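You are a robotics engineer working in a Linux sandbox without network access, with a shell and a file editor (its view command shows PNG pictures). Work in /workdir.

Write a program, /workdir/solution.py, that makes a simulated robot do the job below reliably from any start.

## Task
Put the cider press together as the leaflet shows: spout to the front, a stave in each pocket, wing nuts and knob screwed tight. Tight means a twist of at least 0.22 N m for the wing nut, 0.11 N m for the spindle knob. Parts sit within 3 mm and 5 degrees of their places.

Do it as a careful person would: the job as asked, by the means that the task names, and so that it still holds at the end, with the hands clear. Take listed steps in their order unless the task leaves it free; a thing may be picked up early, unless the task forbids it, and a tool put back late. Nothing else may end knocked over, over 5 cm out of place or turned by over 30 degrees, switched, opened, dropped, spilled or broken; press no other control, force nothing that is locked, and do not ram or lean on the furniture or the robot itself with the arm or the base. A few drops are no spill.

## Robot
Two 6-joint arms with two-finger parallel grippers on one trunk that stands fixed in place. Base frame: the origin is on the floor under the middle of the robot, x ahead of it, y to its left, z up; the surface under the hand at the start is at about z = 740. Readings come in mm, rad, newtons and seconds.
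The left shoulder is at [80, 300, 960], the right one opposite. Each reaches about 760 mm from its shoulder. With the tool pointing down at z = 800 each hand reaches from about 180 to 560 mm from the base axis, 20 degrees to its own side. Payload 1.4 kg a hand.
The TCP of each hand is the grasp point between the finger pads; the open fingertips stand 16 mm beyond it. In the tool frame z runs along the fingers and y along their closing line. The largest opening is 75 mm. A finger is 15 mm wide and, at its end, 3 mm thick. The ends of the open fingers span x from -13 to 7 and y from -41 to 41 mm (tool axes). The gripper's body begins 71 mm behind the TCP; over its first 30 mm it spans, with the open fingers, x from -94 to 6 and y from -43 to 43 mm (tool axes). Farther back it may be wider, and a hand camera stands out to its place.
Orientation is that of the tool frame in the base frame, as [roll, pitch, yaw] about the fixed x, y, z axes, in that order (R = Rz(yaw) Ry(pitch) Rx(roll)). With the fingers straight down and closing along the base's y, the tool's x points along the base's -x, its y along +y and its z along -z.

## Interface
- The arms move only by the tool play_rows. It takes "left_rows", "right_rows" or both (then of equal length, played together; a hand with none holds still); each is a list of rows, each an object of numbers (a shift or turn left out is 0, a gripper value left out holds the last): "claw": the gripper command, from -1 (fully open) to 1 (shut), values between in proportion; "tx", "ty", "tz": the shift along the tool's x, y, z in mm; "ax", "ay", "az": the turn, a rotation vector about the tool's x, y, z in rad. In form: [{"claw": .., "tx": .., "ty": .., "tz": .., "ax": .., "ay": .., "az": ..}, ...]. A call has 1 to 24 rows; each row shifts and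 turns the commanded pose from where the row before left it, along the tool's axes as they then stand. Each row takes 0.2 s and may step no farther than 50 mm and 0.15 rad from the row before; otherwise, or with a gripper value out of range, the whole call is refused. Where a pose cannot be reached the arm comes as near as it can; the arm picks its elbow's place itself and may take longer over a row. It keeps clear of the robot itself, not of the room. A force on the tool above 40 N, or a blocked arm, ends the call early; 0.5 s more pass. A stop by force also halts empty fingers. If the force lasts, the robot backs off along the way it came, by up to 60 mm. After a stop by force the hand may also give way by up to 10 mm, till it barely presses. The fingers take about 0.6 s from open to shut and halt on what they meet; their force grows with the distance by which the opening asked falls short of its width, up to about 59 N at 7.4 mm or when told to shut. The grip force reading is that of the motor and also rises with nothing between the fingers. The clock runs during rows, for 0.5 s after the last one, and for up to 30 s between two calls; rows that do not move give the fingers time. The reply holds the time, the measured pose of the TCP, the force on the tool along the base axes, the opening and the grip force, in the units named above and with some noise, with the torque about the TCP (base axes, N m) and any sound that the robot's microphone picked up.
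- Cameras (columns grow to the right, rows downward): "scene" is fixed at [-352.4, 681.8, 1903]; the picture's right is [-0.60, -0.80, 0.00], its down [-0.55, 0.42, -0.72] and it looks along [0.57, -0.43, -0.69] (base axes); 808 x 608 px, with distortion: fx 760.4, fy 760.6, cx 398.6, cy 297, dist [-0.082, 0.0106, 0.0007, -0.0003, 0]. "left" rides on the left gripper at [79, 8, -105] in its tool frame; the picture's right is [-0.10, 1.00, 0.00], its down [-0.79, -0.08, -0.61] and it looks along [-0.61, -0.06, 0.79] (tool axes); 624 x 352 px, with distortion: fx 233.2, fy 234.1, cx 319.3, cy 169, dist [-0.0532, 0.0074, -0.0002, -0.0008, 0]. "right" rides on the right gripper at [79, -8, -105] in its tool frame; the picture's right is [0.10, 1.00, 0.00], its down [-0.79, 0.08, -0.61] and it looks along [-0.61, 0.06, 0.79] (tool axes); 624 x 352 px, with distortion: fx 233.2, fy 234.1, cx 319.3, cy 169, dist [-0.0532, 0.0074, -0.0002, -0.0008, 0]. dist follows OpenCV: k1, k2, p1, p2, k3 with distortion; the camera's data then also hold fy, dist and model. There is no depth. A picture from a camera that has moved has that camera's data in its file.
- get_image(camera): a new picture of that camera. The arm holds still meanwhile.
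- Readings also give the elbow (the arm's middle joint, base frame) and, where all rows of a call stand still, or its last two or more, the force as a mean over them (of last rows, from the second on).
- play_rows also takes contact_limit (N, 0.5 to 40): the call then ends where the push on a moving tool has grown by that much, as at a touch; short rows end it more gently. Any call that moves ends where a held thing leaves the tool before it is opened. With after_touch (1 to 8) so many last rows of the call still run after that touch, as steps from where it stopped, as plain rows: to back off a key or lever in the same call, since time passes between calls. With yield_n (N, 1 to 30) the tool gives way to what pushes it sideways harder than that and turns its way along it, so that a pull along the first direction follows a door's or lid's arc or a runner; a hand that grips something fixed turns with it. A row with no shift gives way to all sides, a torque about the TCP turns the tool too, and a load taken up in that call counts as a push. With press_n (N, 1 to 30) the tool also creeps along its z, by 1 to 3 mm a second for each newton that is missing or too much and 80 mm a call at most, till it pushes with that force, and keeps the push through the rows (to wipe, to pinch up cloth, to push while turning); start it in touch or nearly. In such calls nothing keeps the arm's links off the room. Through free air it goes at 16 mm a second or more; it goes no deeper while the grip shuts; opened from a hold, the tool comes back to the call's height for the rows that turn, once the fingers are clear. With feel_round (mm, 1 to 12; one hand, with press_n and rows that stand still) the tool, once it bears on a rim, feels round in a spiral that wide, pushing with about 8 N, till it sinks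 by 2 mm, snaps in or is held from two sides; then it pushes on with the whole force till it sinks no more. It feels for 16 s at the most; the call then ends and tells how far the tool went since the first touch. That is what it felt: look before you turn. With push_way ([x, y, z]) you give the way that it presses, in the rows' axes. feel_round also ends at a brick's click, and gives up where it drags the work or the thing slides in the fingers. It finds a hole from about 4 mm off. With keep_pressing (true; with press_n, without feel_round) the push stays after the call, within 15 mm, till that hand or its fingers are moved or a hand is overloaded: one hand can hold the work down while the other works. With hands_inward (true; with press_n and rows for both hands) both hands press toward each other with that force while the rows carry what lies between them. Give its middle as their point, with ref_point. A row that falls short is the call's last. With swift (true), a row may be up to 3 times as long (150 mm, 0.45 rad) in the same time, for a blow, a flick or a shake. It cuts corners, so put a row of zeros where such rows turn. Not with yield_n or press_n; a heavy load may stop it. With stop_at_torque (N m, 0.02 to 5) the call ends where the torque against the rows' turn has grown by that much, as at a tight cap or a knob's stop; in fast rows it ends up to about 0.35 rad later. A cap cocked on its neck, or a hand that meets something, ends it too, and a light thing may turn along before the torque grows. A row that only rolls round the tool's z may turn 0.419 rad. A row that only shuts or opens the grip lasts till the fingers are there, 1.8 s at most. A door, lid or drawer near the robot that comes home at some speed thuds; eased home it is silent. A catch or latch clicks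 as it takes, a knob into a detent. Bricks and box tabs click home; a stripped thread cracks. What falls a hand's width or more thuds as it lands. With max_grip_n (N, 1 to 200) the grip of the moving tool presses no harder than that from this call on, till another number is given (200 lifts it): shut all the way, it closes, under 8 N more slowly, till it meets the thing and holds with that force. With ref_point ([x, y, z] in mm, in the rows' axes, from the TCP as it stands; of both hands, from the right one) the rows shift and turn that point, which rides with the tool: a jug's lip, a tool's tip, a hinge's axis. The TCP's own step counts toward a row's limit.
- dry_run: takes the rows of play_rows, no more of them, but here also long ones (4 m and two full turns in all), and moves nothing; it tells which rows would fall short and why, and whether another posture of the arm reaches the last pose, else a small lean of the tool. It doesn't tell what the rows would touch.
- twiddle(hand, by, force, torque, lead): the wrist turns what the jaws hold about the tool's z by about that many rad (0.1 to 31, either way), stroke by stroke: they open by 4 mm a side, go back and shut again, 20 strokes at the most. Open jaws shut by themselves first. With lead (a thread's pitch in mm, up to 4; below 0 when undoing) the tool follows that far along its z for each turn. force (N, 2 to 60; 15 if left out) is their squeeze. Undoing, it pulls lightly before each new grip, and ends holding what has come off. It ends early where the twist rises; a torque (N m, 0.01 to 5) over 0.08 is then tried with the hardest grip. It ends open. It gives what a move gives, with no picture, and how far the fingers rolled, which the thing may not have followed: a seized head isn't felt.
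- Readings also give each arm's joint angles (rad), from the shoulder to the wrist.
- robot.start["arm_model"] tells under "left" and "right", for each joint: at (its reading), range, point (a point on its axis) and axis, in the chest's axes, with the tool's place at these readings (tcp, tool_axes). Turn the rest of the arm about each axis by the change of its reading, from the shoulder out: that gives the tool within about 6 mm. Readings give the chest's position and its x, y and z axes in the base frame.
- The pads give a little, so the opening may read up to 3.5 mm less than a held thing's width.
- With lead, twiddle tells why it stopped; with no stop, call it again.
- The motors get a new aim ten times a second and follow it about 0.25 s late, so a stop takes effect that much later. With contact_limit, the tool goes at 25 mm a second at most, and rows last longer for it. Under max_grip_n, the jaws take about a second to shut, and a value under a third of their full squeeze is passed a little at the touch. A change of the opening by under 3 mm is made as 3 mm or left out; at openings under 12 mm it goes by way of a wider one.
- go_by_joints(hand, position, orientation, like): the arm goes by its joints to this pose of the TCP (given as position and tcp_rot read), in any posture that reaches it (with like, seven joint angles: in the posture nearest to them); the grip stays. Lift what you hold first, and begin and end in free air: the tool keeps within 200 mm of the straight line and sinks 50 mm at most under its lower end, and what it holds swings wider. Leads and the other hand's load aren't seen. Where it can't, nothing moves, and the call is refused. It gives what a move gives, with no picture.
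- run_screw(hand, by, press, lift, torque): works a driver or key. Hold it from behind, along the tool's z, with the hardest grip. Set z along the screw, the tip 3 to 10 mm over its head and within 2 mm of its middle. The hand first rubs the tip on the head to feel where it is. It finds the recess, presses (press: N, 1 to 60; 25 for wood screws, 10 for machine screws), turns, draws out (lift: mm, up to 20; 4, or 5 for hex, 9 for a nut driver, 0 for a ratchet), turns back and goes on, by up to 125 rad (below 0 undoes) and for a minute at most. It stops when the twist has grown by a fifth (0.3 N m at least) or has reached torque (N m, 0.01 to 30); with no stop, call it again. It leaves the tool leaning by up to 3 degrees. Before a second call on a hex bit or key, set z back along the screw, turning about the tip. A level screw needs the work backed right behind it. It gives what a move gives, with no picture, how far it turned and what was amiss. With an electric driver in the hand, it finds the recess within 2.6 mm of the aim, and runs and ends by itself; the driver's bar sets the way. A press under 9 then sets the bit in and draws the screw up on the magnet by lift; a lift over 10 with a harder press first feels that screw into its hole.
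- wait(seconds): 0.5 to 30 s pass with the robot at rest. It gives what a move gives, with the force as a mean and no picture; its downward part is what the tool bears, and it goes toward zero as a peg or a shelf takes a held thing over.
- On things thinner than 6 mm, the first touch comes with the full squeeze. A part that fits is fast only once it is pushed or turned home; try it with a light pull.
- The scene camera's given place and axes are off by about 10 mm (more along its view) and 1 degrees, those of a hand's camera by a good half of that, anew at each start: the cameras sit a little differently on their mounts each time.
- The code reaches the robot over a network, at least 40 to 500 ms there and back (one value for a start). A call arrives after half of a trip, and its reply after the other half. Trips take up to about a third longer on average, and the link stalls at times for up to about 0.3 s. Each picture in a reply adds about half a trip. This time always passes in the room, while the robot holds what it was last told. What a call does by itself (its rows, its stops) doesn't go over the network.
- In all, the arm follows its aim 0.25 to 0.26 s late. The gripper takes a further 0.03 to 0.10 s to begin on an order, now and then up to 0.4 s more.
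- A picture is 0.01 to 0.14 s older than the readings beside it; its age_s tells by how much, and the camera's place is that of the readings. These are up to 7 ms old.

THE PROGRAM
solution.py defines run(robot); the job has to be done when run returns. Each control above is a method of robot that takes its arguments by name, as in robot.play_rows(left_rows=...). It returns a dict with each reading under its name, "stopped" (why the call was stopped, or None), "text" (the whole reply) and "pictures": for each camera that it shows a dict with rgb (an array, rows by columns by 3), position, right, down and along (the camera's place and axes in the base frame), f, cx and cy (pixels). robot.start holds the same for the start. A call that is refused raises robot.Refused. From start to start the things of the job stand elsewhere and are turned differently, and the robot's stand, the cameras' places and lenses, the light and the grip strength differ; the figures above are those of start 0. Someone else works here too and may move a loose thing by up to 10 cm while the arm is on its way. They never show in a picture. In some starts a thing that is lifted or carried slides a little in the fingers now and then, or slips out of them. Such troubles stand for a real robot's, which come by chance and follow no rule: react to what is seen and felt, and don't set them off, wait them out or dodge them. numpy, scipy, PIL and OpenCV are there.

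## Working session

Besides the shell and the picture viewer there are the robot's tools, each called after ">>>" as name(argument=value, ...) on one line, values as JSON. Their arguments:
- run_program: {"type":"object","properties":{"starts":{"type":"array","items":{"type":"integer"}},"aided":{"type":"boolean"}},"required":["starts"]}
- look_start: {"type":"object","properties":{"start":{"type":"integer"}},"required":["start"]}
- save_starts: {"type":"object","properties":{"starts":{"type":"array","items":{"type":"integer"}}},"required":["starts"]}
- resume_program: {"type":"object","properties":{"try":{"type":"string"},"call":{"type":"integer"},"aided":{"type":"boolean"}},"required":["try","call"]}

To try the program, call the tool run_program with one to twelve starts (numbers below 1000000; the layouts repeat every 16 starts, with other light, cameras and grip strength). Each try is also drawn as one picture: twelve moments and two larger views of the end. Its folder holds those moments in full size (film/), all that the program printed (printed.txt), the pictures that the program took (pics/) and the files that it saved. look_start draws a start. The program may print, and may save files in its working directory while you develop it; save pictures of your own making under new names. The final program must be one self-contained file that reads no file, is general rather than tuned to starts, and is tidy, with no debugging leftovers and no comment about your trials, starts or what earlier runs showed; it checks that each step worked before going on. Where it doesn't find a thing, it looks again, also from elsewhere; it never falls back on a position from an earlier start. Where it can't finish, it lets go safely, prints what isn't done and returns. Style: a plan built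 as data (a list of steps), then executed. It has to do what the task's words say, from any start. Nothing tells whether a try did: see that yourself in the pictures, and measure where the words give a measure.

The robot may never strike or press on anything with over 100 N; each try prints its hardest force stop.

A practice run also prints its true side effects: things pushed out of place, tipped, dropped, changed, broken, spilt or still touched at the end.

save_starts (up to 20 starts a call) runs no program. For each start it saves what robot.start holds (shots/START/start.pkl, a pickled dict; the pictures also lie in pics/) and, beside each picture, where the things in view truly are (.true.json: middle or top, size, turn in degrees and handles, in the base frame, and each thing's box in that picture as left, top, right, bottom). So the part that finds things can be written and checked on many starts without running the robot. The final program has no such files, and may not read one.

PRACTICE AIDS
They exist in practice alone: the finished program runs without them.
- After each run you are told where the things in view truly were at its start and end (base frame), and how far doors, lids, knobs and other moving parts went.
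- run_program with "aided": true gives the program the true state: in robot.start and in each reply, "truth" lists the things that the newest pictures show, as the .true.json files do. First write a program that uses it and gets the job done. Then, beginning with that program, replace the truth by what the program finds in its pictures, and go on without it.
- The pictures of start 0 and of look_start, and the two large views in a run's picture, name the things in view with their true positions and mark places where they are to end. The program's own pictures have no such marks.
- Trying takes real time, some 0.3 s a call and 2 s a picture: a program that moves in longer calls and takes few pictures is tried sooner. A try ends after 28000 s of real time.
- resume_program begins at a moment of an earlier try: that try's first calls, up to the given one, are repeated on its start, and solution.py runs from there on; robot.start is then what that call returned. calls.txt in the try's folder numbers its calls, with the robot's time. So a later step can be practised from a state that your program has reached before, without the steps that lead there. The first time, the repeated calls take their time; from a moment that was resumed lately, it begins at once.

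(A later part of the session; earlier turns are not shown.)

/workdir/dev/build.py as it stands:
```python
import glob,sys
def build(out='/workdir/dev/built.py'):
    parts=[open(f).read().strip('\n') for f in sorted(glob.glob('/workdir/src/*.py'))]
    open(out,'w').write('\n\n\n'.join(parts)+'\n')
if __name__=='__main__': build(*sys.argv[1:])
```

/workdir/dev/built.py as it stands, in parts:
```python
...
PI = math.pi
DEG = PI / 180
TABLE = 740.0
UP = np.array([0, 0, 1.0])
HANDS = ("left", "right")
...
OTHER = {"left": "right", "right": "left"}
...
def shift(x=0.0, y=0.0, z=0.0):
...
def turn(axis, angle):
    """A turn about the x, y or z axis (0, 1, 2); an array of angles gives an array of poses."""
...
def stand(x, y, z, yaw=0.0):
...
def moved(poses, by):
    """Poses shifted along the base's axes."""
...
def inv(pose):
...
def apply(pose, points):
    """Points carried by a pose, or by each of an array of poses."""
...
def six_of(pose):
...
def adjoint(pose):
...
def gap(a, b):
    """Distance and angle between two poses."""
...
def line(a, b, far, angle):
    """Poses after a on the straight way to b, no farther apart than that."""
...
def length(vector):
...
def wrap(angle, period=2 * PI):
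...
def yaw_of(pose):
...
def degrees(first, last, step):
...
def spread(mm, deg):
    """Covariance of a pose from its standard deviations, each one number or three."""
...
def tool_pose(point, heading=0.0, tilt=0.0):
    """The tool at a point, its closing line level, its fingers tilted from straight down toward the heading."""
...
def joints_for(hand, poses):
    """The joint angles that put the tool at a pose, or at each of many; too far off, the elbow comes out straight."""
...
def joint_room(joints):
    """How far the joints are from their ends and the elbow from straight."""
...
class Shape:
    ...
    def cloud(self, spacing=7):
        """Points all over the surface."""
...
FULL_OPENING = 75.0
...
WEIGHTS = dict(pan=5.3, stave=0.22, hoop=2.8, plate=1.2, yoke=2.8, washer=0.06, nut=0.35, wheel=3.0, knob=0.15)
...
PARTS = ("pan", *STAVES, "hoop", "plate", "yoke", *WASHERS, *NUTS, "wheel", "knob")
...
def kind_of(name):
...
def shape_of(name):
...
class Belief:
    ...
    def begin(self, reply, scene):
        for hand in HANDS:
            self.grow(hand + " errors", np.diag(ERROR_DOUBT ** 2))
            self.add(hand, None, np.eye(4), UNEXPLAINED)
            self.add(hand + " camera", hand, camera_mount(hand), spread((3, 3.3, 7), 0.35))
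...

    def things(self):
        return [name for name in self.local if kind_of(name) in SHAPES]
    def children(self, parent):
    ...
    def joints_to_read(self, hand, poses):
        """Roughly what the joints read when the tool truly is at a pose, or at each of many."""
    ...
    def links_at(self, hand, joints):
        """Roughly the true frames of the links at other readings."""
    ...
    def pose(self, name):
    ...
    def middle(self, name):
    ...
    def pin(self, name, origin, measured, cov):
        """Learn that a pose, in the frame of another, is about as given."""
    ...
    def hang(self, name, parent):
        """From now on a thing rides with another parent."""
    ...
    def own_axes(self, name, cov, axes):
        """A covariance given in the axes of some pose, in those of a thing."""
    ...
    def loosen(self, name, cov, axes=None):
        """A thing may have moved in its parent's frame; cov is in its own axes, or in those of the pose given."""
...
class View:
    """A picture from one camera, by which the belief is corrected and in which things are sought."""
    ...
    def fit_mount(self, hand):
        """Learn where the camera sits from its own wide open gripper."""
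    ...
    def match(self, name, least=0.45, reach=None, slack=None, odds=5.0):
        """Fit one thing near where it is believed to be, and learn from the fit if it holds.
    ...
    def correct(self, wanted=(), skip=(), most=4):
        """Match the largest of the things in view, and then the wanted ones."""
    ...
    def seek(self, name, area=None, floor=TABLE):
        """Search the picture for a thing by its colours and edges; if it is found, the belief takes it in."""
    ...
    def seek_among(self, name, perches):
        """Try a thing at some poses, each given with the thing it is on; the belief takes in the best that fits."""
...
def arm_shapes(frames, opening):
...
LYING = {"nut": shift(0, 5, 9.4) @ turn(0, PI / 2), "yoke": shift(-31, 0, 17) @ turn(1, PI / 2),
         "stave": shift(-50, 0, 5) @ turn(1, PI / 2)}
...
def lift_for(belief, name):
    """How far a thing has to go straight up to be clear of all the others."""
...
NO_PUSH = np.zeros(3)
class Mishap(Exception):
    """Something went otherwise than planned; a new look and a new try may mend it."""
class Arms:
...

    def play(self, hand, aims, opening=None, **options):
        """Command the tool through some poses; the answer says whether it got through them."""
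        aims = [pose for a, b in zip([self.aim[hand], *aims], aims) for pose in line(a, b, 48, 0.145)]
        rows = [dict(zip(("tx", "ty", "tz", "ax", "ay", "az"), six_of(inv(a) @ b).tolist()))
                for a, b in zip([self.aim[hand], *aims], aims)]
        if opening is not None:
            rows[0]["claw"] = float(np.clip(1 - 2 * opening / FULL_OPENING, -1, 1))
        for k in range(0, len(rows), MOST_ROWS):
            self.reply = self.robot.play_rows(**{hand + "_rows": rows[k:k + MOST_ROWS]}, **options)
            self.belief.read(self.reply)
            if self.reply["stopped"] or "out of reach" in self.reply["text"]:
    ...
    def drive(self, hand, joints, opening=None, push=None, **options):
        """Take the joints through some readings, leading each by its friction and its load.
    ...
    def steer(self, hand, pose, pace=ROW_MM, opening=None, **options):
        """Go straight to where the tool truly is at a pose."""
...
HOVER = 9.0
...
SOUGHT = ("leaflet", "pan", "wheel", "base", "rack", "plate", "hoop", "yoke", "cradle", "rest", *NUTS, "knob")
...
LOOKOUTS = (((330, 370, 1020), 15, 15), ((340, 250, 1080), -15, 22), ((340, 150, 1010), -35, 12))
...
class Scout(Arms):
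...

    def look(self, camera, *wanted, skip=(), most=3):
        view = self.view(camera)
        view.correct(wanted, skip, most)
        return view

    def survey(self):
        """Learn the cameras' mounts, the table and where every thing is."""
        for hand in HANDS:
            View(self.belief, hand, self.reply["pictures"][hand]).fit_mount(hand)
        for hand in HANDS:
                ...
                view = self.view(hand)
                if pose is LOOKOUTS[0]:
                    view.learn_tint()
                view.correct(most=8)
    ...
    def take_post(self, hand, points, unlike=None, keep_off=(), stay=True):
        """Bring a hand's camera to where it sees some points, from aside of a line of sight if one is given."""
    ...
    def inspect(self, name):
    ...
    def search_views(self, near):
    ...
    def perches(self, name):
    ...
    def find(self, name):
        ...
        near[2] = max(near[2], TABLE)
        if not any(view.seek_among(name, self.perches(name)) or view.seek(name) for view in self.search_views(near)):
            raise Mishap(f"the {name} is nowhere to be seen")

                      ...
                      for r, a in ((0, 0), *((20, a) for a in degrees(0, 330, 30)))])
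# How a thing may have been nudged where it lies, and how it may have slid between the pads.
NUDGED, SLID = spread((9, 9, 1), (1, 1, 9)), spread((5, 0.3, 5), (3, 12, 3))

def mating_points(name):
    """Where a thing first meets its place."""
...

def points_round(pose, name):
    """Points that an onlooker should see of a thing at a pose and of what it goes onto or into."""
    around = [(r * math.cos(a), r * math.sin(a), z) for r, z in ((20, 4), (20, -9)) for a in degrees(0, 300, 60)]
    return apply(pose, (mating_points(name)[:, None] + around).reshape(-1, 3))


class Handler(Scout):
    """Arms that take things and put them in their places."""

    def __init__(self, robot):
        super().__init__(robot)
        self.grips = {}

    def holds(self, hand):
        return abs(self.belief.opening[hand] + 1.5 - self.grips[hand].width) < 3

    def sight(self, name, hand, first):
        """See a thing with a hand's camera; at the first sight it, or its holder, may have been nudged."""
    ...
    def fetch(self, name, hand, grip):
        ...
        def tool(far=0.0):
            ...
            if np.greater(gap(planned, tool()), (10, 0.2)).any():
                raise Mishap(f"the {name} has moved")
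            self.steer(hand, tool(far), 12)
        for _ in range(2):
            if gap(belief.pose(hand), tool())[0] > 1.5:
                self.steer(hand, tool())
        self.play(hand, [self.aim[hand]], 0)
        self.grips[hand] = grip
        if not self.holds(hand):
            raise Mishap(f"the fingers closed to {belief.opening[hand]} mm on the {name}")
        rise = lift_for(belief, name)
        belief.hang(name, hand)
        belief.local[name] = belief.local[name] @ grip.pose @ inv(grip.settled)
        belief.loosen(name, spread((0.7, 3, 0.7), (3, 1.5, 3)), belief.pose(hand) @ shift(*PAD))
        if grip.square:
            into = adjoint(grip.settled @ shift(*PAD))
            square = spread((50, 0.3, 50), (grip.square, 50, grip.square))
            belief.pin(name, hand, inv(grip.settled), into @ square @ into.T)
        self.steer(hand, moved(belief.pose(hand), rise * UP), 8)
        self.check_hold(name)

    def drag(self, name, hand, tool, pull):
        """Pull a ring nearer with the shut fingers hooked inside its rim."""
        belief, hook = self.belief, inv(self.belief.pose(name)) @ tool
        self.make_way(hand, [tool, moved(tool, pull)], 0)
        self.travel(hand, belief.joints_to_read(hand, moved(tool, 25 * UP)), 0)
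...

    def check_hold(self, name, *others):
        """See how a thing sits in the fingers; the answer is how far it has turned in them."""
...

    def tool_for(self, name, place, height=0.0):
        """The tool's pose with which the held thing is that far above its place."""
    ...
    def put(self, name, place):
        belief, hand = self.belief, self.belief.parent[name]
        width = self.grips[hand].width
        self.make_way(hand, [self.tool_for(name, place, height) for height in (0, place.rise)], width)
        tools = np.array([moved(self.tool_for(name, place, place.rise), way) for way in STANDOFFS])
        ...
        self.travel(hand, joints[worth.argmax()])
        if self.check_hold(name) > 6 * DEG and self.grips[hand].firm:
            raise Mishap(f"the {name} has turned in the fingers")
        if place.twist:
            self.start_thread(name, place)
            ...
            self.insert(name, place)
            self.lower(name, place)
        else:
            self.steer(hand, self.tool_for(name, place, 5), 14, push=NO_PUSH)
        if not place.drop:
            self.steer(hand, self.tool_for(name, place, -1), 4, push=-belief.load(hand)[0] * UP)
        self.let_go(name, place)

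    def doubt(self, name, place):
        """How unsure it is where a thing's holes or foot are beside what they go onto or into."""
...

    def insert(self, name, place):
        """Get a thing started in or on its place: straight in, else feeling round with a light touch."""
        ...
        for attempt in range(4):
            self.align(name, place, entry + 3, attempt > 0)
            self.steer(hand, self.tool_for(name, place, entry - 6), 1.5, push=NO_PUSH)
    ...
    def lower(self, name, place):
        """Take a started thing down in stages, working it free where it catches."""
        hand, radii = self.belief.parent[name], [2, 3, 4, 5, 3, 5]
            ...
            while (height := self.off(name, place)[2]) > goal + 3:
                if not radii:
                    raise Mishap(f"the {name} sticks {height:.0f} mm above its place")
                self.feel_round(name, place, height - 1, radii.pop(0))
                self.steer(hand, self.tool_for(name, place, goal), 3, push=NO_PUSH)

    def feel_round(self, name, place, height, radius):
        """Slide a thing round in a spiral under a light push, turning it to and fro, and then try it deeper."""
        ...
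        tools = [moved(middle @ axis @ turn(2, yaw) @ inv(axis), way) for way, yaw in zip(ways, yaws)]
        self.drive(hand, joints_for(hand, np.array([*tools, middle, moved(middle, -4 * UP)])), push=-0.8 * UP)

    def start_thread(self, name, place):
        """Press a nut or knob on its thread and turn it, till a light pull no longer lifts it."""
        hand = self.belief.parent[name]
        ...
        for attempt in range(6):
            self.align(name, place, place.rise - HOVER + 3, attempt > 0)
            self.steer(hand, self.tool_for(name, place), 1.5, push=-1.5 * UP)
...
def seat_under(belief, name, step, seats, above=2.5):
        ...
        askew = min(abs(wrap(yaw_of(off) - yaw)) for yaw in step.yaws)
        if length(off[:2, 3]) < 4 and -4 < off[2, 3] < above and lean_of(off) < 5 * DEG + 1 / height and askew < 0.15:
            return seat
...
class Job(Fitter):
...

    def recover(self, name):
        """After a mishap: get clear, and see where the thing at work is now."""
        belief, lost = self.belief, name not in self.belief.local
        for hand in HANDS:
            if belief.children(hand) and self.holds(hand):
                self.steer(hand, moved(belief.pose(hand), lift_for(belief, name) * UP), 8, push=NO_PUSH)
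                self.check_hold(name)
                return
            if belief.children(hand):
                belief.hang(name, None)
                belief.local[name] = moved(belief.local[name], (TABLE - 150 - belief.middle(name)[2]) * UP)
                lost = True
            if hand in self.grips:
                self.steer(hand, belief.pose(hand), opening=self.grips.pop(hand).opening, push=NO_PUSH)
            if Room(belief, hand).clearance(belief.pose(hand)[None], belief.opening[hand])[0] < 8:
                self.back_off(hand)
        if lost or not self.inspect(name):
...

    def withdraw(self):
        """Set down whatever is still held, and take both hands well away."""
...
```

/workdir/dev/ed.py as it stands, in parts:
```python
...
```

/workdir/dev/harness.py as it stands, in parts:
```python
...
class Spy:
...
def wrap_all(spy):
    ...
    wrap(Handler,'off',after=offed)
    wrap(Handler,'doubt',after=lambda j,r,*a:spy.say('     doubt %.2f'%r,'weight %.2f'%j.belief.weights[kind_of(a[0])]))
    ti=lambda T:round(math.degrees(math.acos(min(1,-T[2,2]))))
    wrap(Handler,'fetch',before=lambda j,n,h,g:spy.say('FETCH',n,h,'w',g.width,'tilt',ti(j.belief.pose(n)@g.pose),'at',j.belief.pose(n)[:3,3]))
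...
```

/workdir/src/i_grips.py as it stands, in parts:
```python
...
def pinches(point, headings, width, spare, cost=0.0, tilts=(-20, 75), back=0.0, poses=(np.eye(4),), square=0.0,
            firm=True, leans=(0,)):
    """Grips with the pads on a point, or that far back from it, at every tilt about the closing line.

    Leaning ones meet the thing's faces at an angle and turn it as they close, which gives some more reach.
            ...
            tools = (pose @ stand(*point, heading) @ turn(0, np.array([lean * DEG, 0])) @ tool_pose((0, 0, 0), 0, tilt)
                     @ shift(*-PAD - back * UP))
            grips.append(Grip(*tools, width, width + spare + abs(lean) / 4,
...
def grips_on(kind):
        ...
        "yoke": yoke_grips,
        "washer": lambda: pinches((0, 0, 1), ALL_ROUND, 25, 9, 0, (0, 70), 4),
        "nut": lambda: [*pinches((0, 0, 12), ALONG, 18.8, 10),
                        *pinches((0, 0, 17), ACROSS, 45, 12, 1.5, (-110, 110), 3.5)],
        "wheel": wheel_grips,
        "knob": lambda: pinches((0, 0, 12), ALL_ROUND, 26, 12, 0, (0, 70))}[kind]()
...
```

```bash
cd /workdir; cat > dev/t48.py <<'E'
"""Map of what blocks the grips on a thing where it lies."""
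import sys;sys.path.insert(0,'dev')
from why import *
import t18;t18.pocket_order=lambda B,n,st:list(st.seats)
for a in sys.argv[1:]:
    s,k,h=a.split(':');B,n,goals=plan(int(s),['none'],int(k));h={'l':'left','r':'right'}[h]
    print('==',a,n,B.pose(n)[:3,3].round(),'rest yaw',round(yaw_of(B.pose('rest'))/DEG),'local',B.local[n][:3,3].round(1))
    room=Room(B,h,[n],False);items=list(room.items);names=['table','wall','wall','TRUNK']+[m for m in B.things() if m!=n]
    for hd in range(-75,76,15):
        row=[]
        for tilt in range(0,50,5):
            T=tool_pose(B.pose(n)[:3,3]+UP,hd*DEG,tilt*DEG)@shift(*-PAD-4*UP);TT=np.array([T,moved(T,20*UP),moved(T,25*way_out(T)),moved(T,50*way_out(T))])
            jr=joint_room(B.joints_to_read(h,TT)).min()
            if jr<.05:row.append('   reach');continue
            c=[]
            for it in items:room.items=[it];c.append(min(room.clearance(TT[:2],25).min(),room.clearance(TT,34).min()))
            i=np.argmin(c);row.append('%3.0f%-5s'%(c[i],names[i][:4]))
        print('%4d'%hd,*row)
E
export OMP_NUM_THREADS=1; ulimit -v 2000000; timeout 570 python dev/t48.py 1:14:r 11:14:r 7:13:l 14:14:l
```

```text
== 1:14:r washer 1 [281.  25. 754.] rest yaw 175 local [ -0.1 -26.1  14.2]
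 -75    reach    reach    reach    reach    reach    reach    reach    reach    reach    reach
 -60  -2rest   -2rest     reach    reach    reach    reach    reach    reach    reach    reach
 -45  -6hoop   -2hoop   -0rest   -1TRUN  -12TRUN  -17TRUN  -22TRUN     reach    reach    reach
 -30  -6hoop   -3hoop   -9TRUN  -16TRUN  -22TRUN  -28TRUN  -39TRUN  -38TRUN  -41TRUN  -42TRUN 
 -15  -2hoop   -6TRUN  -13TRUN  -23TRUN  -30TRUN  -36TRUN  -39TRUN  -40TRUN  -41TRUN  -42TRUN 
   0  -3hoop   -3TRUN  -12TRUN  -21TRUN  -29TRUN  -35TRUN  -39TRUN  -40TRUN  -41TRUN  -42TRUN 
  15  -6hoop   -6TRUN  -13TRUN  -23TRUN  -30TRUN  -36TRUN  -39TRUN  -40TRUN  -41TRUN  -42TRUN 
  30  -4hoop   -1TRUN   -9TRUN  -16TRUN  -22TRUN  -28TRUN  -39TRUN  -38TRUN  -41TRUN  -42TRUN 
  45  -1rest   -1rest   -1rest   -2rest  -12TRUN  -17TRUN  -22TRUN  -29TRUN  -35TRUN  -35TRUN 
  60  -3rest   -3rest   -3rest   -3rest   -3rest   -3rest   -3rest   -4TRUN   -7TRUN   -9TRUN 
  75  -3rest   -3rest   -3rest   -3rest   -2rest   -3rest   -4rest   -4rest   -3rest   -3rest 
== 11:14:r washer 2 [324. -17. 754.] rest yaw -7 local [ 0.5 26.2 14. ]
 -75    reach    reach    reach    reach    reach    reach    reach    reach    reach    reach
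 -60 -14yoke   -5pan    -5hoop   -5hoop   -5pan    -5pan      reach    reach    reach    reach
 -45 -20yoke  -11yoke   -9stav  -10stav   -9stav  -10stav   -6stav   -6hoop   -5pan    -4pan  
 -30 -20yoke  -15yoke   -8stav   -9stav  -10stav  -10stav   -6hoop  -10TRUN  -20TRUN  -27TRUN 
 -15 -20yoke  -18yoke  -10stav  -10stav  -10stav   -8stav  -15TRUN  -21TRUN  -26TRUN  -36TRUN 
   0 -20yoke  -19yoke  -10stav  -10stav   -7stav   -5hoop  -14TRUN  -21TRUN  -26TRUN  -36TRUN 
  15 -20yoke  -18yoke  -10stav   -9stav   -9stav   -5hoop  -15TRUN  -21TRUN  -26TRUN  -36TRUN 
  30 -20yoke  -15yoke  -10stav  -10stav  -10stav   -9stav   -6hoop  -10TRUN  -20TRUN  -27TRUN 
  45 -20yoke  -10yoke  -10stav  -10stav  -10stav  -10stav   -7stav   -5hoop   -2rest   -2rest 
  60 -10yoke  -10stav  -10stav   -9stav   -9stav   -9stav   -6hoop   -6hoop   -3rest   -3rest 
  75  -6pan    -6pan    -6pan    -5hoop   -5hoop   -5hoop   -5hoop   -4hoop   -3rest   -3rest 
== 7:13:l washer 2 [315. 183. 754.] rest yaw 5 local [ 0.6 26.3 14.1]
 -75  -3rest   -3rest   -3rest   -3rest   -3rest   -3rest   -3rest   -3rest   -3rest   -9rack 
 -60 -10yoke  -10stav   -9stav   -9stav   -6hoop   -6hoop   -5hoop   -3rest   -3rest   -4rest 
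 -45 -19yoke  -10yoke   -9stav  -10stav  -10stav   -6hoop   -3hoop   -2TRUN   -7TRUN  -15TRUN 
 -30 -21yoke  -14yoke  -10stav   -9stav   -7stav   -4hoop  -13TRUN  -19TRUN  -23TRUN  -35TRUN 
 -15 -21yoke  -17yoke  -10stav   -7stav   -6hoop  -11TRUN  -17TRUN  -29TRUN  -35TRUN  -36TRUN 
   0 -21yoke  -18yoke   -9stav  -10stav   -6hoop  -10TRUN  -17TRUN  -29TRUN  -35TRUN  -36TRUN 
  15 -21yoke  -17yoke   -9stav   -9stav   -8stav  -11TRUN  -17TRUN  -29TRUN  -35TRUN  -36TRUN 
  30 -21yoke  -14yoke  -10stav  -10stav  -10stav   -6hoop  -13TRUN  -19TRUN  -23TRUN  -35TRUN 
  45 -19yoke   -9yoke   -6hoop   -6hoop   -6hoop   -5hoop   -2hoop   -2TRUN   -7TRUN  -10TRUN 
  60 -10yoke   -3yoke   -2rest   -2rest   -3rest   -3rest   -2rest   -2rest   -2rest   -3rest 
  75  -3rest   -3rest   -3rest   -4rest   -4rest   -3rest     reach    reach    reach    reach
== 14:14:l washer 1 [322. 128. 754.] rest yaw 10 local [  0.5 -25.8  14.1]
 -75  -3rest   -3rest   -3rest   -3rest   -3rest   -3rest   -3rest   -3rest   -3rest   -3rest 
 -60  -7yoke   -3rest   -3rest   -4rest   -4rest   -4rest   -3rest   -4rest   -4rest   -3rest 
 -45 -16yoke   -8stav   -7stav   -7stav   -6hoop   -6hoop   -4hoop   -2rest   -2rest   -4TRUN 
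 -30 -20yoke  -12yoke   -9stav  -10stav  -10stav   -7stav   -7TRUN  -12TRUN  -20TRUN  -29TRUN 
 -15 -20yoke  -15yoke  -10stav   -9stav  -10stav   -6hoop  -15TRUN  -23TRUN  -29TRUN  -36TRUN 
   0 -20yoke  -16yoke  -10stav   -9stav   -6hoop   -3TRUN  -15TRUN  -23TRUN  -28TRUN  -36TRUN 
  15 -20yoke  -15yoke   -9stav   -9stav   -5hoop   -4TRUN  -15TRUN  -23TRUN  -29TRUN  -36TRUN 
  30 -20yoke  -12yoke   -9stav  -10stav   -9stav   -5hoop   -7TRUN  -12TRUN  -20TRUN  -29TRUN 
  45 -17yoke  -10stav   -9stav   -9stav  -10stav   -7stav   -5hoop    1rest   -0TRUN   -4TRUN 
  60  -9stav  -10stav  -10stav   -8stav   -7stav   -6hoop   -4hoop   -2rest     reach    reach
  75  -6pan    -4pan    -3pan    -3rest   -3rest     reach    reach    reach    reach    reach
```

```bash
cd /workdir; python - <<'E'
import sys;sys.path.insert(0,'dev')
from ed import *
sub('src/i_grips.py',
'''            firm=True, leans=(0,)):
    """Grips with the pads on a point, or that far back from it, at every tilt about the closing line.
''','''            firm=True, leans=(0,), ahead=0.0):
    """Grips with the pads on a point, or that far back or ahead of it, at every tilt about the closing line.
''',"@ shift(*-PAD - back * UP))","@ shift(*-PAD - (ahead, 0, back)))",
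'''        "washer": lambda: pinches((0, 0, 1), ALL_ROUND, 25, 9, 0, (0, 70), 4),
''','''        "washer": lambda: [*pinches((0, 0, 1), ALL_ROUND, 25, 9, 0, (0, 60), 4),
                           *pinches((0, 0, 1), degrees(0, 355, 5), 25, 9, 4, (10, 45), 5.5, ahead=4)],
''','''                        *pinches((0, 0, 17), ACROSS, 45, 12, 1.5, (-110, 110), 3.5)],
''','''                        *pinches((0, 0, 17), ACROSS, 45, 12, 1.5, (-110, 110), 3.5),
                        *pinches((0, 0, 7.5), ACROSS, 10, 12, 4, (-40, 40), 4, firm=False,
                                 poses=half @ shift(z=5) @ turn(2, PI / 2) @ turn(1, PI / 2))],
''')
E
python dev/build.py; cat > dev/t49.py <<'E'
"""Random nut poses before a built press."""
import sys;sys.path.insert(0,'dev')
from t18 import *
import t18,copy;t18.pocket_order=lambda B,n,st:list(st.seats)
rng=np.random.default_rng(int(sys.argv[1]))
print([(w,len(list(g))) for w,g in itertools.groupby(grips_on('nut'),lambda g:g.width)])
for s in map(int,sys.argv[2:]):
    B0,n,goals=plan(s,['none'],15);base=B0.pose('base')[:3,3]
    for k in range(10):
        B=copy.deepcopy(B0)
        while True:
            P=stand(rng.uniform(B.table[0,0]+20,base[0]-40),base[1]+rng.choice([-1,1])*rng.uniform(60,190),TABLE,rng.uniform(-PI,PI))@(LYING['nut'] if k%5 else np.eye(4))
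            if Room(B,'left',[n],False).distances(apply(P,shape_of(n).cloud())+10*UP).min()>5:break
        B.local[n]=P;J=Dry(B);t=time.time()
        try:J.bring(n,goals)
        except Mishap as e:J.out+=' FAIL'
        print(s,(P[:2,3]-(0,base[1])).round(),'wings %.0f'%(wrap(math.atan2(P[1,0],P[0,0]),PI)/DEG),'lying' if k%5 else 'up',J.out,'%.0fs'%(time.time()-t),flush=True)
E
export OMP_NUM_THREADS=1; ulimit -v 2000000; (ONLY="washer" timeout 250 python dev/t18.py 1 3 7 11 14 0 10; timeout 300 python dev/t49.py 1 3 ) > /tmp/o1 & timeout 550 python dev/t49.py 0 1 7 15 > /tmp/o2; wait; cat /tmp/o1 /tmp/o2
```

```text
1:  wa:rw25t20c5 wa:lw25t20c9 9s
3:  wa:rw25t30c6 wa:lw25t40c9 19s
7:  wa:lw25t35c9 wa:rw25t40c10 27s
11:  wa:rw25t20c6 wa:rw25t40c11 13s
14:  wa:lw25t25c6 wa:rw25t40c9 11s
0:  wa:rw25t30c6 wa:lw25t10c8 17s
10:  wa:lw25t15c5 wa:rw25t30c6 9s
[(18.8, 40), (45, 90), (10, 36)]
3 [305. 115.] wings -62 up  nu:lw19t20c5 1s
3 [334. 102.] wings -76 lying  nu:lw10t30c19> nu:lw45t0c4/90 6s
3 [307. -73.] wings -35 lying  nu:lw45t5c4/85 0s
3 [285. -94.] wings -90 lying  nu:rw10t20c19> nu:rw45t35c4/55 8s
3 [ 300. -192.] wings -14 lying  nu:rw45t0c4/90 1s
3 [ 283. -127.] wings 42 up  nu:rw45t25c3 1s
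3 [348. 165.] wings 41 lying  nu:rw10t30c19> nu:lw45t0c4/90 8s
3 [ 265. -146.] wings -53 lying  nu:rw45t0c5/90 1s
3 [346. 174.] wings 3 lying  nu:lw10t20c19> nu:lw45t0c4/90 8s
3 [ 384. -164.] wings 69 lying  nu:rw10t30c19> nu:rw45t20c4/70 10s
[(18.8, 40), (45, 90), (10, 36)]
1 [ 376. -179.] wings 38 up  nu:lw45t30c2 1s
1 [ 304. -120.] wings 10 lying  nu:rw45t0c4/90 1s
1 [ 274. -140.] wings 42 lying  nu:rw45t35c4/55 1s
1 [278. 159.] wings 9 lying  nu:lw45t0c4/90 1s
1 [ 302. -180.] wings -24 lying  nu:rw45t0c5/90 1s
1 [ 311. -134.] wings -64 up  nu:rw45t15c5 1s
1 [ 295. -145.] wings 30 lying  nu:rw45t0c4/90 1s
1 [272. 101.] wings 54 lying  nu:rw45t10c20> nu:rw45t35c4/55 10s
1 [ 317. -157.] wings -24 lying  nu:rw10t10c19> nu:lw45t0c4/90 12s
1 [ 362. -154.] wings 5 lying  nu:rw45t35c4/55 1s
7 [339. -94.] wings 87 up  nu:lw19t10c9 1s
7 [ 338. -134.] wings -69 lying  nu:lw10t20c20> nu:rw45t35c4/55 8s
7 [ 352. -181.] wings -47 lying  nu:lw45t35c4/55 0s
7 [ 342. -173.] wings 52 lying  nu:rw45t25c4/65 1s
7 [307. -67.] wings 55 lying  nu:rw10t30c19> nu:rw45t0c4/90 9s
7 [ 321. -187.] wings -81 up  nu:lw45t15c2 1s
7 [300. -98.] wings -49 lying  nu:lw10t20c18> nu:rw45t35c4/55 9s
7 [ 372. -189.] wings -27 lying  nu:lw10t20c18> nu:rw45t20c4/70 10s
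7 [ 284. -155.] wings 60 lying  nu:lw10t0c18> nu:rw45t35c4/55 8s
7 [ 270. -183.] wings 26 lying  nu:rw45t35c4/55 1s
15 [311. 187.] wings 32 up  nu:lw19t20c6 1s
15 [352.  87.] wings 62 lying  nu:lw10t20c18> nu:lw45t0c4/90 6s
15 [337. 133.] wings -14 lying  nu:lw45t0c4/90 1s
15 [315. 125.] wings 88 lying  nu:lw45t0c4/90 1s
15 [331.  69.] wings 81 lying  nu:lw10t20c18> nu:lw45t0c4/90 6s
15 [ 323. -111.] wings -46 up  nu:rw45t25c3 1s
15 [331.  65.] wings 25 lying  nu:rw45t0c4/90 0s
15 [379.  79.] wings -13 lying  nu:lw10t30c19> nu:lw45t0c4/90 6s
15 [345. 111.] wings -30 lying  nu:lw45t30c4/60 1s
15 [ 421. -174.] wings 50 lying  nu:rw10t30c19> nu:rw45t30c4/60 9s
```

```bash
cd /workdir; grep -h " NO sup" runs/038*/log.txt | awk '{for(i=1;i<=NF;i++) if($i=="sup"){s=$(i+1);n=$(i+3)}; if(s<0.3&&n>50) print $3}' | sort | uniq -c; python - <<'E'
import sys;sys.path.insert(0,'dev')
from ed import *
between('src/o_handle.py','# How a thing may have been nudged','def mating_points','''# How a thing may have been nudged where it lies, and how it may have slid between the pads, a little or far.
NUDGED = spread((9, 9, 1), (1, 1, 9))
SLID, SLID_FAR = spread((5, 0.3, 5), (1.5, 9, 1.5)), spread((15, 1, 15), (8, 25, 8))
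# Fingers that close to less than this hold nothing.
EMPTY = 1.5


''')
between('src/o_handle.py','def points_round','class Handler','''def points_round(pose, name):
    """Points that an onlooker should see of a thing at a pose and of what it goes onto or into."""
    around = [(r * math.cos(a), r * math.sin(a), z) for r, z in ((20, 4), (20, -9)) for a in degrees(0, 300, 60)]
    body = shape_of(name).cloud()
    return apply(pose, np.r_[(mating_points(name)[:, None] + around).reshape(-1, 3), body[::len(body) // 16 + 1] * 1.05])


def give_of(name):
    """How much more than usual a thing creeps between the pads, by its weight."""
    return 0.3 + WEIGHTS[kind_of(name)] / 4


''')
between('src/o_handle.py','    def holds(','    def sight(','''    def play(self, hand, aims, opening=None, **options):
        done = super().play(hand, aims, opening, **options)
        for name in self.belief.children(hand):
            if self.belief.opening[hand] < EMPTY:
                self.belief.hang(name, None)
                self.belief.lose(name)
                raise Mishap(f"the {name} has slipped out of the fingers")
        return done

''')
between('src/o_handle.py','''                raise Mishap(f"the {name} has moved")''','    def drag(','''                raise Mishap(f"the {name} has moved")
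            if Room(belief, hand, [name], False).clearance(tool()[None], grip.opening)[0] < -2.5:
                raise Mishap(f"the hand has no room at the {name}")
            self.steer(hand, tool(far), 12)
        for _ in range(3):
            if gap(belief.pose(hand), tool())[0] > 1.2:
                self.steer(hand, tool())
        self.play(hand, [self.aim[hand]], 0)
        width = belief.opening[hand]
        self.grips[hand] = grip._replace(width=width)
        if not max(grip.width - 4, EMPTY) < width < grip.width + 1.5:
            raise Mishap(f"the fingers closed to {width} mm on the {name}")
        rise = lift_for(belief, name)
        belief.hang(name, hand)
        belief.local[name] = belief.local[name] @ grip.pose @ inv(grip.settled)
        belief.loosen(name, spread((0.6, 3, 0.6), (3, 1.5 * give_of(name), 3)), belief.pose(hand) @ shift(*PAD))
        if grip.square:
            into = adjoint(grip.settled @ shift(*PAD))
            square = spread((50, 0.3, 50), (grip.square, 50, grip.square))
            belief.pin(name, hand, inv(grip.settled), into @ square @ into.T)
        self.steer(hand, moved(belief.pose(hand), rise * UP), 8)
        self.see_hold(name, hand)

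''')
between('src/o_handle.py','    def check_hold(','    def tool_for(','''    def see_hold(self, name, camera, *others, odds=15.0):
        """See how a thing sits in the fingers; the answer says whether the camera made it out."""
        belief, hand = self.belief, self.belief.parent[name]
        pads, grip = belief.pose(hand) @ shift(*PAD), self.grips[hand]
        belief.loosen(name, spread((0.5, 0.05, 0.5), (0.1, 1, 0.1)) * give_of(name) ** 2, pads)
        if abs(belief.opening[hand] - grip.width) > 2:
            self.grips[hand], odds = grip._replace(width=belief.opening[hand], firm=False), 3.0
        view = self.look(camera, *others, skip=[name], most=2)
        return any(view.match(name, slack=belief.own_axes(name, slack, pads), odds=more * odds)
                   for slack, more in ((SLID, 1), (SLID_FAR, 1.5)))

    def check_hold(self, name, camera, *others, odds=15.0):
        """The same, where a hold that has changed much calls for a new plan."""
        hand = self.belief.parent[name]
        planned = self.grips[hand]
        seen = self.see_hold(name, camera, *others, odds=odds)
        changed = np.greater(gap(inv(planned.settled), self.belief.local[name]), (15, 6 * DEG)).any()
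        if planned.firm and (changed or not self.grips[hand].firm):
            raise Mishap(f"the {name} has shifted in the fingers")
        return seen

''')
sub('src/o_handle.py','''        width = self.grips[hand].width
''','''        self.grips[hand] = self.grips[hand]._replace(settled=inv(belief.local[name]))
        width = self.grips[hand].width
''','''        if self.check_hold(name) > 6 * DEG and self.grips[hand].firm:
            raise Mishap(f"the {name} has turned in the fingers")
''','''        self.check_hold(name, hand)
''','''            self.lower(name, place)
''','''            self.lower(name, place)
            self.check_hold(name, OTHER[hand], place.parent, odds=9)
            if length(self.off(name, place)[:2]) > 4.5:
                raise Mishap(f"the {name} is beside its place")
''')
between('src/o_handle.py','    def doubt(','    def insert(','''    def align(self, name, place, height, attempt):
        """Bring a thing to a height above its place, by the hand's own camera and by the other's.

        After a failed attempt the other camera looks from elsewhere, and a slide in the fingers is sooner believed.
        """
        belief, hand = self.belief, self.belief.parent[name]
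        self.steer(hand, self.tool_for(name, place, height + 3))
        self.check_hold(name, hand, place.parent)
        low = arm_shapes(belief.links_at(hand, belief.joints_to_read(hand, self.tool_for(name, place))), FULL_OPENING / 2)
        for unlike in (hand, OTHER[hand])[::-1 if attempt % 2 else 1]:
            sight = belief.pose(name)[:3, 3] - belief.pose(unlike + " camera")[:3, 3]
            if not self.take_post(OTHER[hand], points_round(belief.pose(name), name), sight, low, unlike == hand):
                break
            if self.check_hold(name, OTHER[hand], place.parent, odds=4 if attempt else 9):
                break
        for _ in range(3):
            self.steer(hand, self.tool_for(name, place, height))
            if length(self.off(name, place)[:2]) < 1.2:
                break

''')
sub('src/o_handle.py','entry + 3, attempt > 0)','entry + 3, attempt)','HOVER + 3, attempt > 0)','HOVER + 3, attempt)',
'''        """Take a started thing down in stages, working it free where it catches."""''',
'''        """Take a started thing down in stages, working it free where it catches; the last bit it may slide by itself."""''',
'''                if not radii:
                    raise''','''                if not radii:
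                    if height < min(place.rise - HOVER - 6, 15):
                        return
                    raise''','''                self.feel_round(name, place, height - 1, radii.pop(0))
''','''                self.feel_round(name, place, height - 1, radii.pop(0))
                if len(radii) % 2 == 0:
                    self.check_hold(name, OTHER[hand], place.parent, odds=4)
''','''        self.drive(hand, joints_for(hand, np.array([*tools, middle, moved(middle, -4 * UP)])), push=-0.8 * UP)
''','''        self.drive(hand, joints_for(hand, np.array([*tools, middle, moved(middle, -4 * UP)])), push=-0.8 * UP)
        if place.parent in PARTS:
            belief.loosen(place.parent, spread((0.4, 0.4, 0), (0, 0, 0.2)))
''')
sub('src/f_belief.py','''    def things(self):''','''    def lose(self, name):
        """Nothing is known of a thing but over which spot it last was; it is kept out of the way, under the table."""
        self.local[name] = moved(self.local[name], (TABLE - 200 - self.middle(name)[2]) * UP)

    def is_lost(self, name):
        return name not in self.local or self.middle(name)[2] < TABLE - 100

    def things(self):''')
between('src/q_job.py','    def recover(','    def withdraw','''    def recover(self, name):
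        """After a mishap: get clear, and see where the thing at work is now."""
        belief = self.belief
        if (hand := belief.parent.get(name)) in HANDS:
            self.steer(hand, moved(belief.pose(hand), lift_for(belief, name) * UP), 8, push=NO_PUSH)
            self.see_hold(name, hand)
            return
        for hand in HANDS:
            if hand in self.grips:
                self.steer(hand, belief.pose(hand), opening=self.grips.pop(hand).opening, push=NO_PUSH)
            if Room(belief, hand).clearance(belief.pose(hand)[None], belief.opening[hand])[0] < 8:
                self.back_off(hand)
        if belief.is_lost(name) or not self.inspect(name):
            self.find(name)

''')
sub('src/q_job.py','length(off[:2, 3]) < 4 and','length(off[:2, 3]) < 2.6 and')
sub('src/n_look.py','''        view.correct(wanted, skip, most)
        return view
''','''        view.correct(wanted, skip, most)
        if any(fit.good for fit in view.fits.values()):
            for name, fit in list(view.fits.items()):
                if fit.seen > 60 and fit.support < 0.25 and name in SOUGHT[1:] and self.belief.parent[name] is None:
                    view.seek(name, self.belief.middle(name)[:2, None] + (-150, 150))
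        return view
''','''    def look(self, camera, *wanted, skip=(), most=3):
''','''    def look(self, camera, *wanted, skip=(), most=3):
        """Take a picture and learn from it; a loose thing that is plainly gone from its spot is sought around it."""
''','''        for hand in HANDS:
            View(self.belief, hand, self.reply["pictures"][hand]).fit_mount(hand)
''','''        unfitted = {hand for hand in HANDS if not View(self.belief, hand, self.reply["pictures"][hand]).fit_mount(hand)}
''','''                if pose is LOOKOUTS[0]:
''','''                if hand in unfitted and view.fit_mount(hand):
                    unfitted.remove(hand)
                if pose is LOOKOUTS[0]:
''','''        if not any(view.seek_among(name, self.perches(name)) or view.seek(name) for view in self.search_views(near)):
            raise Mishap(f"the {name} is nowhere to be seen")''','''        for view in self.search_views(near):
            if (view.seek_among(name, self.perches(name)) or view.seek(name)) and self.inspect(name):
                return
        raise Mishap(f"the {name} is nowhere to be seen")''')
sub('dev/harness.py',"""    wrap(Handler,'doubt',after=lambda j,r,*a:spy.say('     doubt %.2f'%r,'weight %.2f'%j.belief.weights[kind_of(a[0])]))
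""","""    def held(j,r,n,cam,*a,**k):
        o=six_of(shift(*-PAD)@j.belief.local[n]@j.grips[j.belief.parent[n]].settled@shift(*PAD));spy.say('     hold',n,cam,r,o[:3],o[3:]/DEG)
    wrap(Handler,'see_hold',after=held)
""")
E
python dev/build.py; python -c "
import sys;sys.path.insert(0,'dev');import harness"; grep -n "holds\|check_hold\|\.score\|\.hits\|\.contour" dev/built.py
```

```text
      3 base
      2 hoop
      2 pan
      1 rack
      1 rest
     15 stave
      2 wheel
     85 yoke
3:The arms are not where their readings say, so one Kalman filter holds the arms' errors, the cameras'
682:        best = max(best, fit, key=Fit.score)
1037:    """A thing as it is sought: with what it holds, and the leaflet with the bare table at its foot."""
1068:        """Fit one thing near where it is believed to be, and learn from the fit if it holds.
1086:            better = loose.good and loose.score(least) > fit.score(least) + odds
1262:                    found.append((fit.score(), parent, local))
1516:        """How much less room than usual will do for each grip: the one that already holds the thing has some."""
1541:                holds = np.array([grip.settled if row else grip.pose for grip, row in zip(grips, rows[own])])
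1542:                poses, shut, wide = self.stations(as_array(self.places)[rows[own]], holds)
2114:    def check_hold(self, name, camera, *others, odds=15.0):
2143:        self.check_hold(name, hand)
2149:            self.check_hold(name, OTHER[hand], place.parent, odds=9)
2165:        self.check_hold(name, hand, place.parent)
2171:            if self.check_hold(name, OTHER[hand], place.parent, odds=4 if attempt else 9):
2206:                    self.check_hold(name, OTHER[hand], place.parent, odds=4)
```

```bash
cd /workdir; ls; ls src dev; wc -l src/*.py; cat solution.py | head -20; ls runs | tail -20
```

```text
dev
pics
runs
shots
solution.py
src
start0
view
dev:
__pycache__
ba.py
ba1.py
ba2.py
beliefs
build.py
built.py
checkpoints.txt
data.py
dims.json
ed.py
err1.py
err2.py
err3.py
fr1.py
grip.pkl
grip0.pkl
gripfit.py
gripfit2.py
gripfit3.py
harness.py
kin0.py
lg.sh
lib0.py
load.py
models.py
near.py
s10.pkl
s10b.pkl
sheet.py
show.py
showlog.py
slid.py
src_v0
t1.py
t10.py
t11.py
t12.py
t13.py
t14.py
t15.py
t16.py
t17.py
t18.py
t19.py
t2.py
t20.py
t21.py
t22.py
t23.py
t24.py
t25.py
t26.py
t27.py
t28.py
t29.py
t3.py
t4.py
t40.py
t41.py
t42.py
t43.py
t44.py
t45.py
t46.py
t47.py
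t48.py
t49.py
t5.py
t6.py
t7.py
t8.py
t9.py
thr.py
top.py
viz.py
why.py
zoom.py

src:
a_geom.py
a_hue.py
b_mesh.py
c_hand.py
d_vision.py
e_parts.py
f_belief.py
g_paint.py
h_sight.py
i_grips.py
j_plan.py
k_paths.py
l_arms.py
m_steps.py
n_look.py
o_handle.py
p_screw.py
q_job.py
   205 src/a_geom.py
    38 src/a_hue.py
   140 src/b_mesh.py
    84 src/c_hand.py
   208 src/d_vision.py
    96 src/e_parts.py
   216 src/f_belief.py
    14 src/g_paint.py
   248 src/h_sight.py
   142 src/i_grips.py
   198 src/j_plan.py
   109 src/k_paths.py
    87 src/l_arms.py
    40 src/m_steps.py
   142 src/n_look.py
   259 src/o_handle.py
    87 src/p_screw.py
   167 src/q_job.py
  2480 total
import sys;sys.path.insert(0,'/workdir/dev')
from built import *
import re
SL=boxes("black",((-100,165),(-440,440),(790,852)))
def run(robot):
    h='left';T0=tool_read(robot.start,h);cloud=LIMBS[5].cloud(3)-WRIST_TO_TCP;first=True
    for y,z,head,tilt in [(50,760,0,30),(50,790,0,30),(50,810,0,30),(50,830,0,30),(50,850,0,30),(100,760,0,50),(100,800,0,50),(100,850,0,50),(100,880,0,50),(150,815,40,50),(300,760,0,40),(300,860,0,40),(300,930,0,40),(420,800,0,40)]:
        P=[tool_pose((x,y,z),head*DEG,tilt*DEG) for x in np.arange(365,245,-5)]
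        rows=[dict(zip(("tx","ty","tz","ax","ay","az"),six_of(inv(a)@b).tolist())) for a,b in zip([T0,*P],P)]
        t=robot.dry_run(left_rows=rows)['text']
        m=re.search(r'rows? (\d+)',t);k=int(m.group(1))-1 if m else None
        if first or k is None:print(t[:500]);first=False
        if k is not None:
            c=apply(P[k],cloud);d=SL.distances(c);print(y,z,head,tilt,'row',k,'dist %.1f'%d.min(),c[d.argmin()].round(),'jr %.2f'%joint_room(joints_for(h,P[k])),t[:110].replace('\n',' '))
029_start0
030_start0
031_start0
032_start0
033_start0
034_start0
035_start0
036_start0
037_start2
037_start3
037_start7
038_start18
038_start19
038_start20
038_start23
038_start24
038_start27
038_start30
038_start31
039_start0
```

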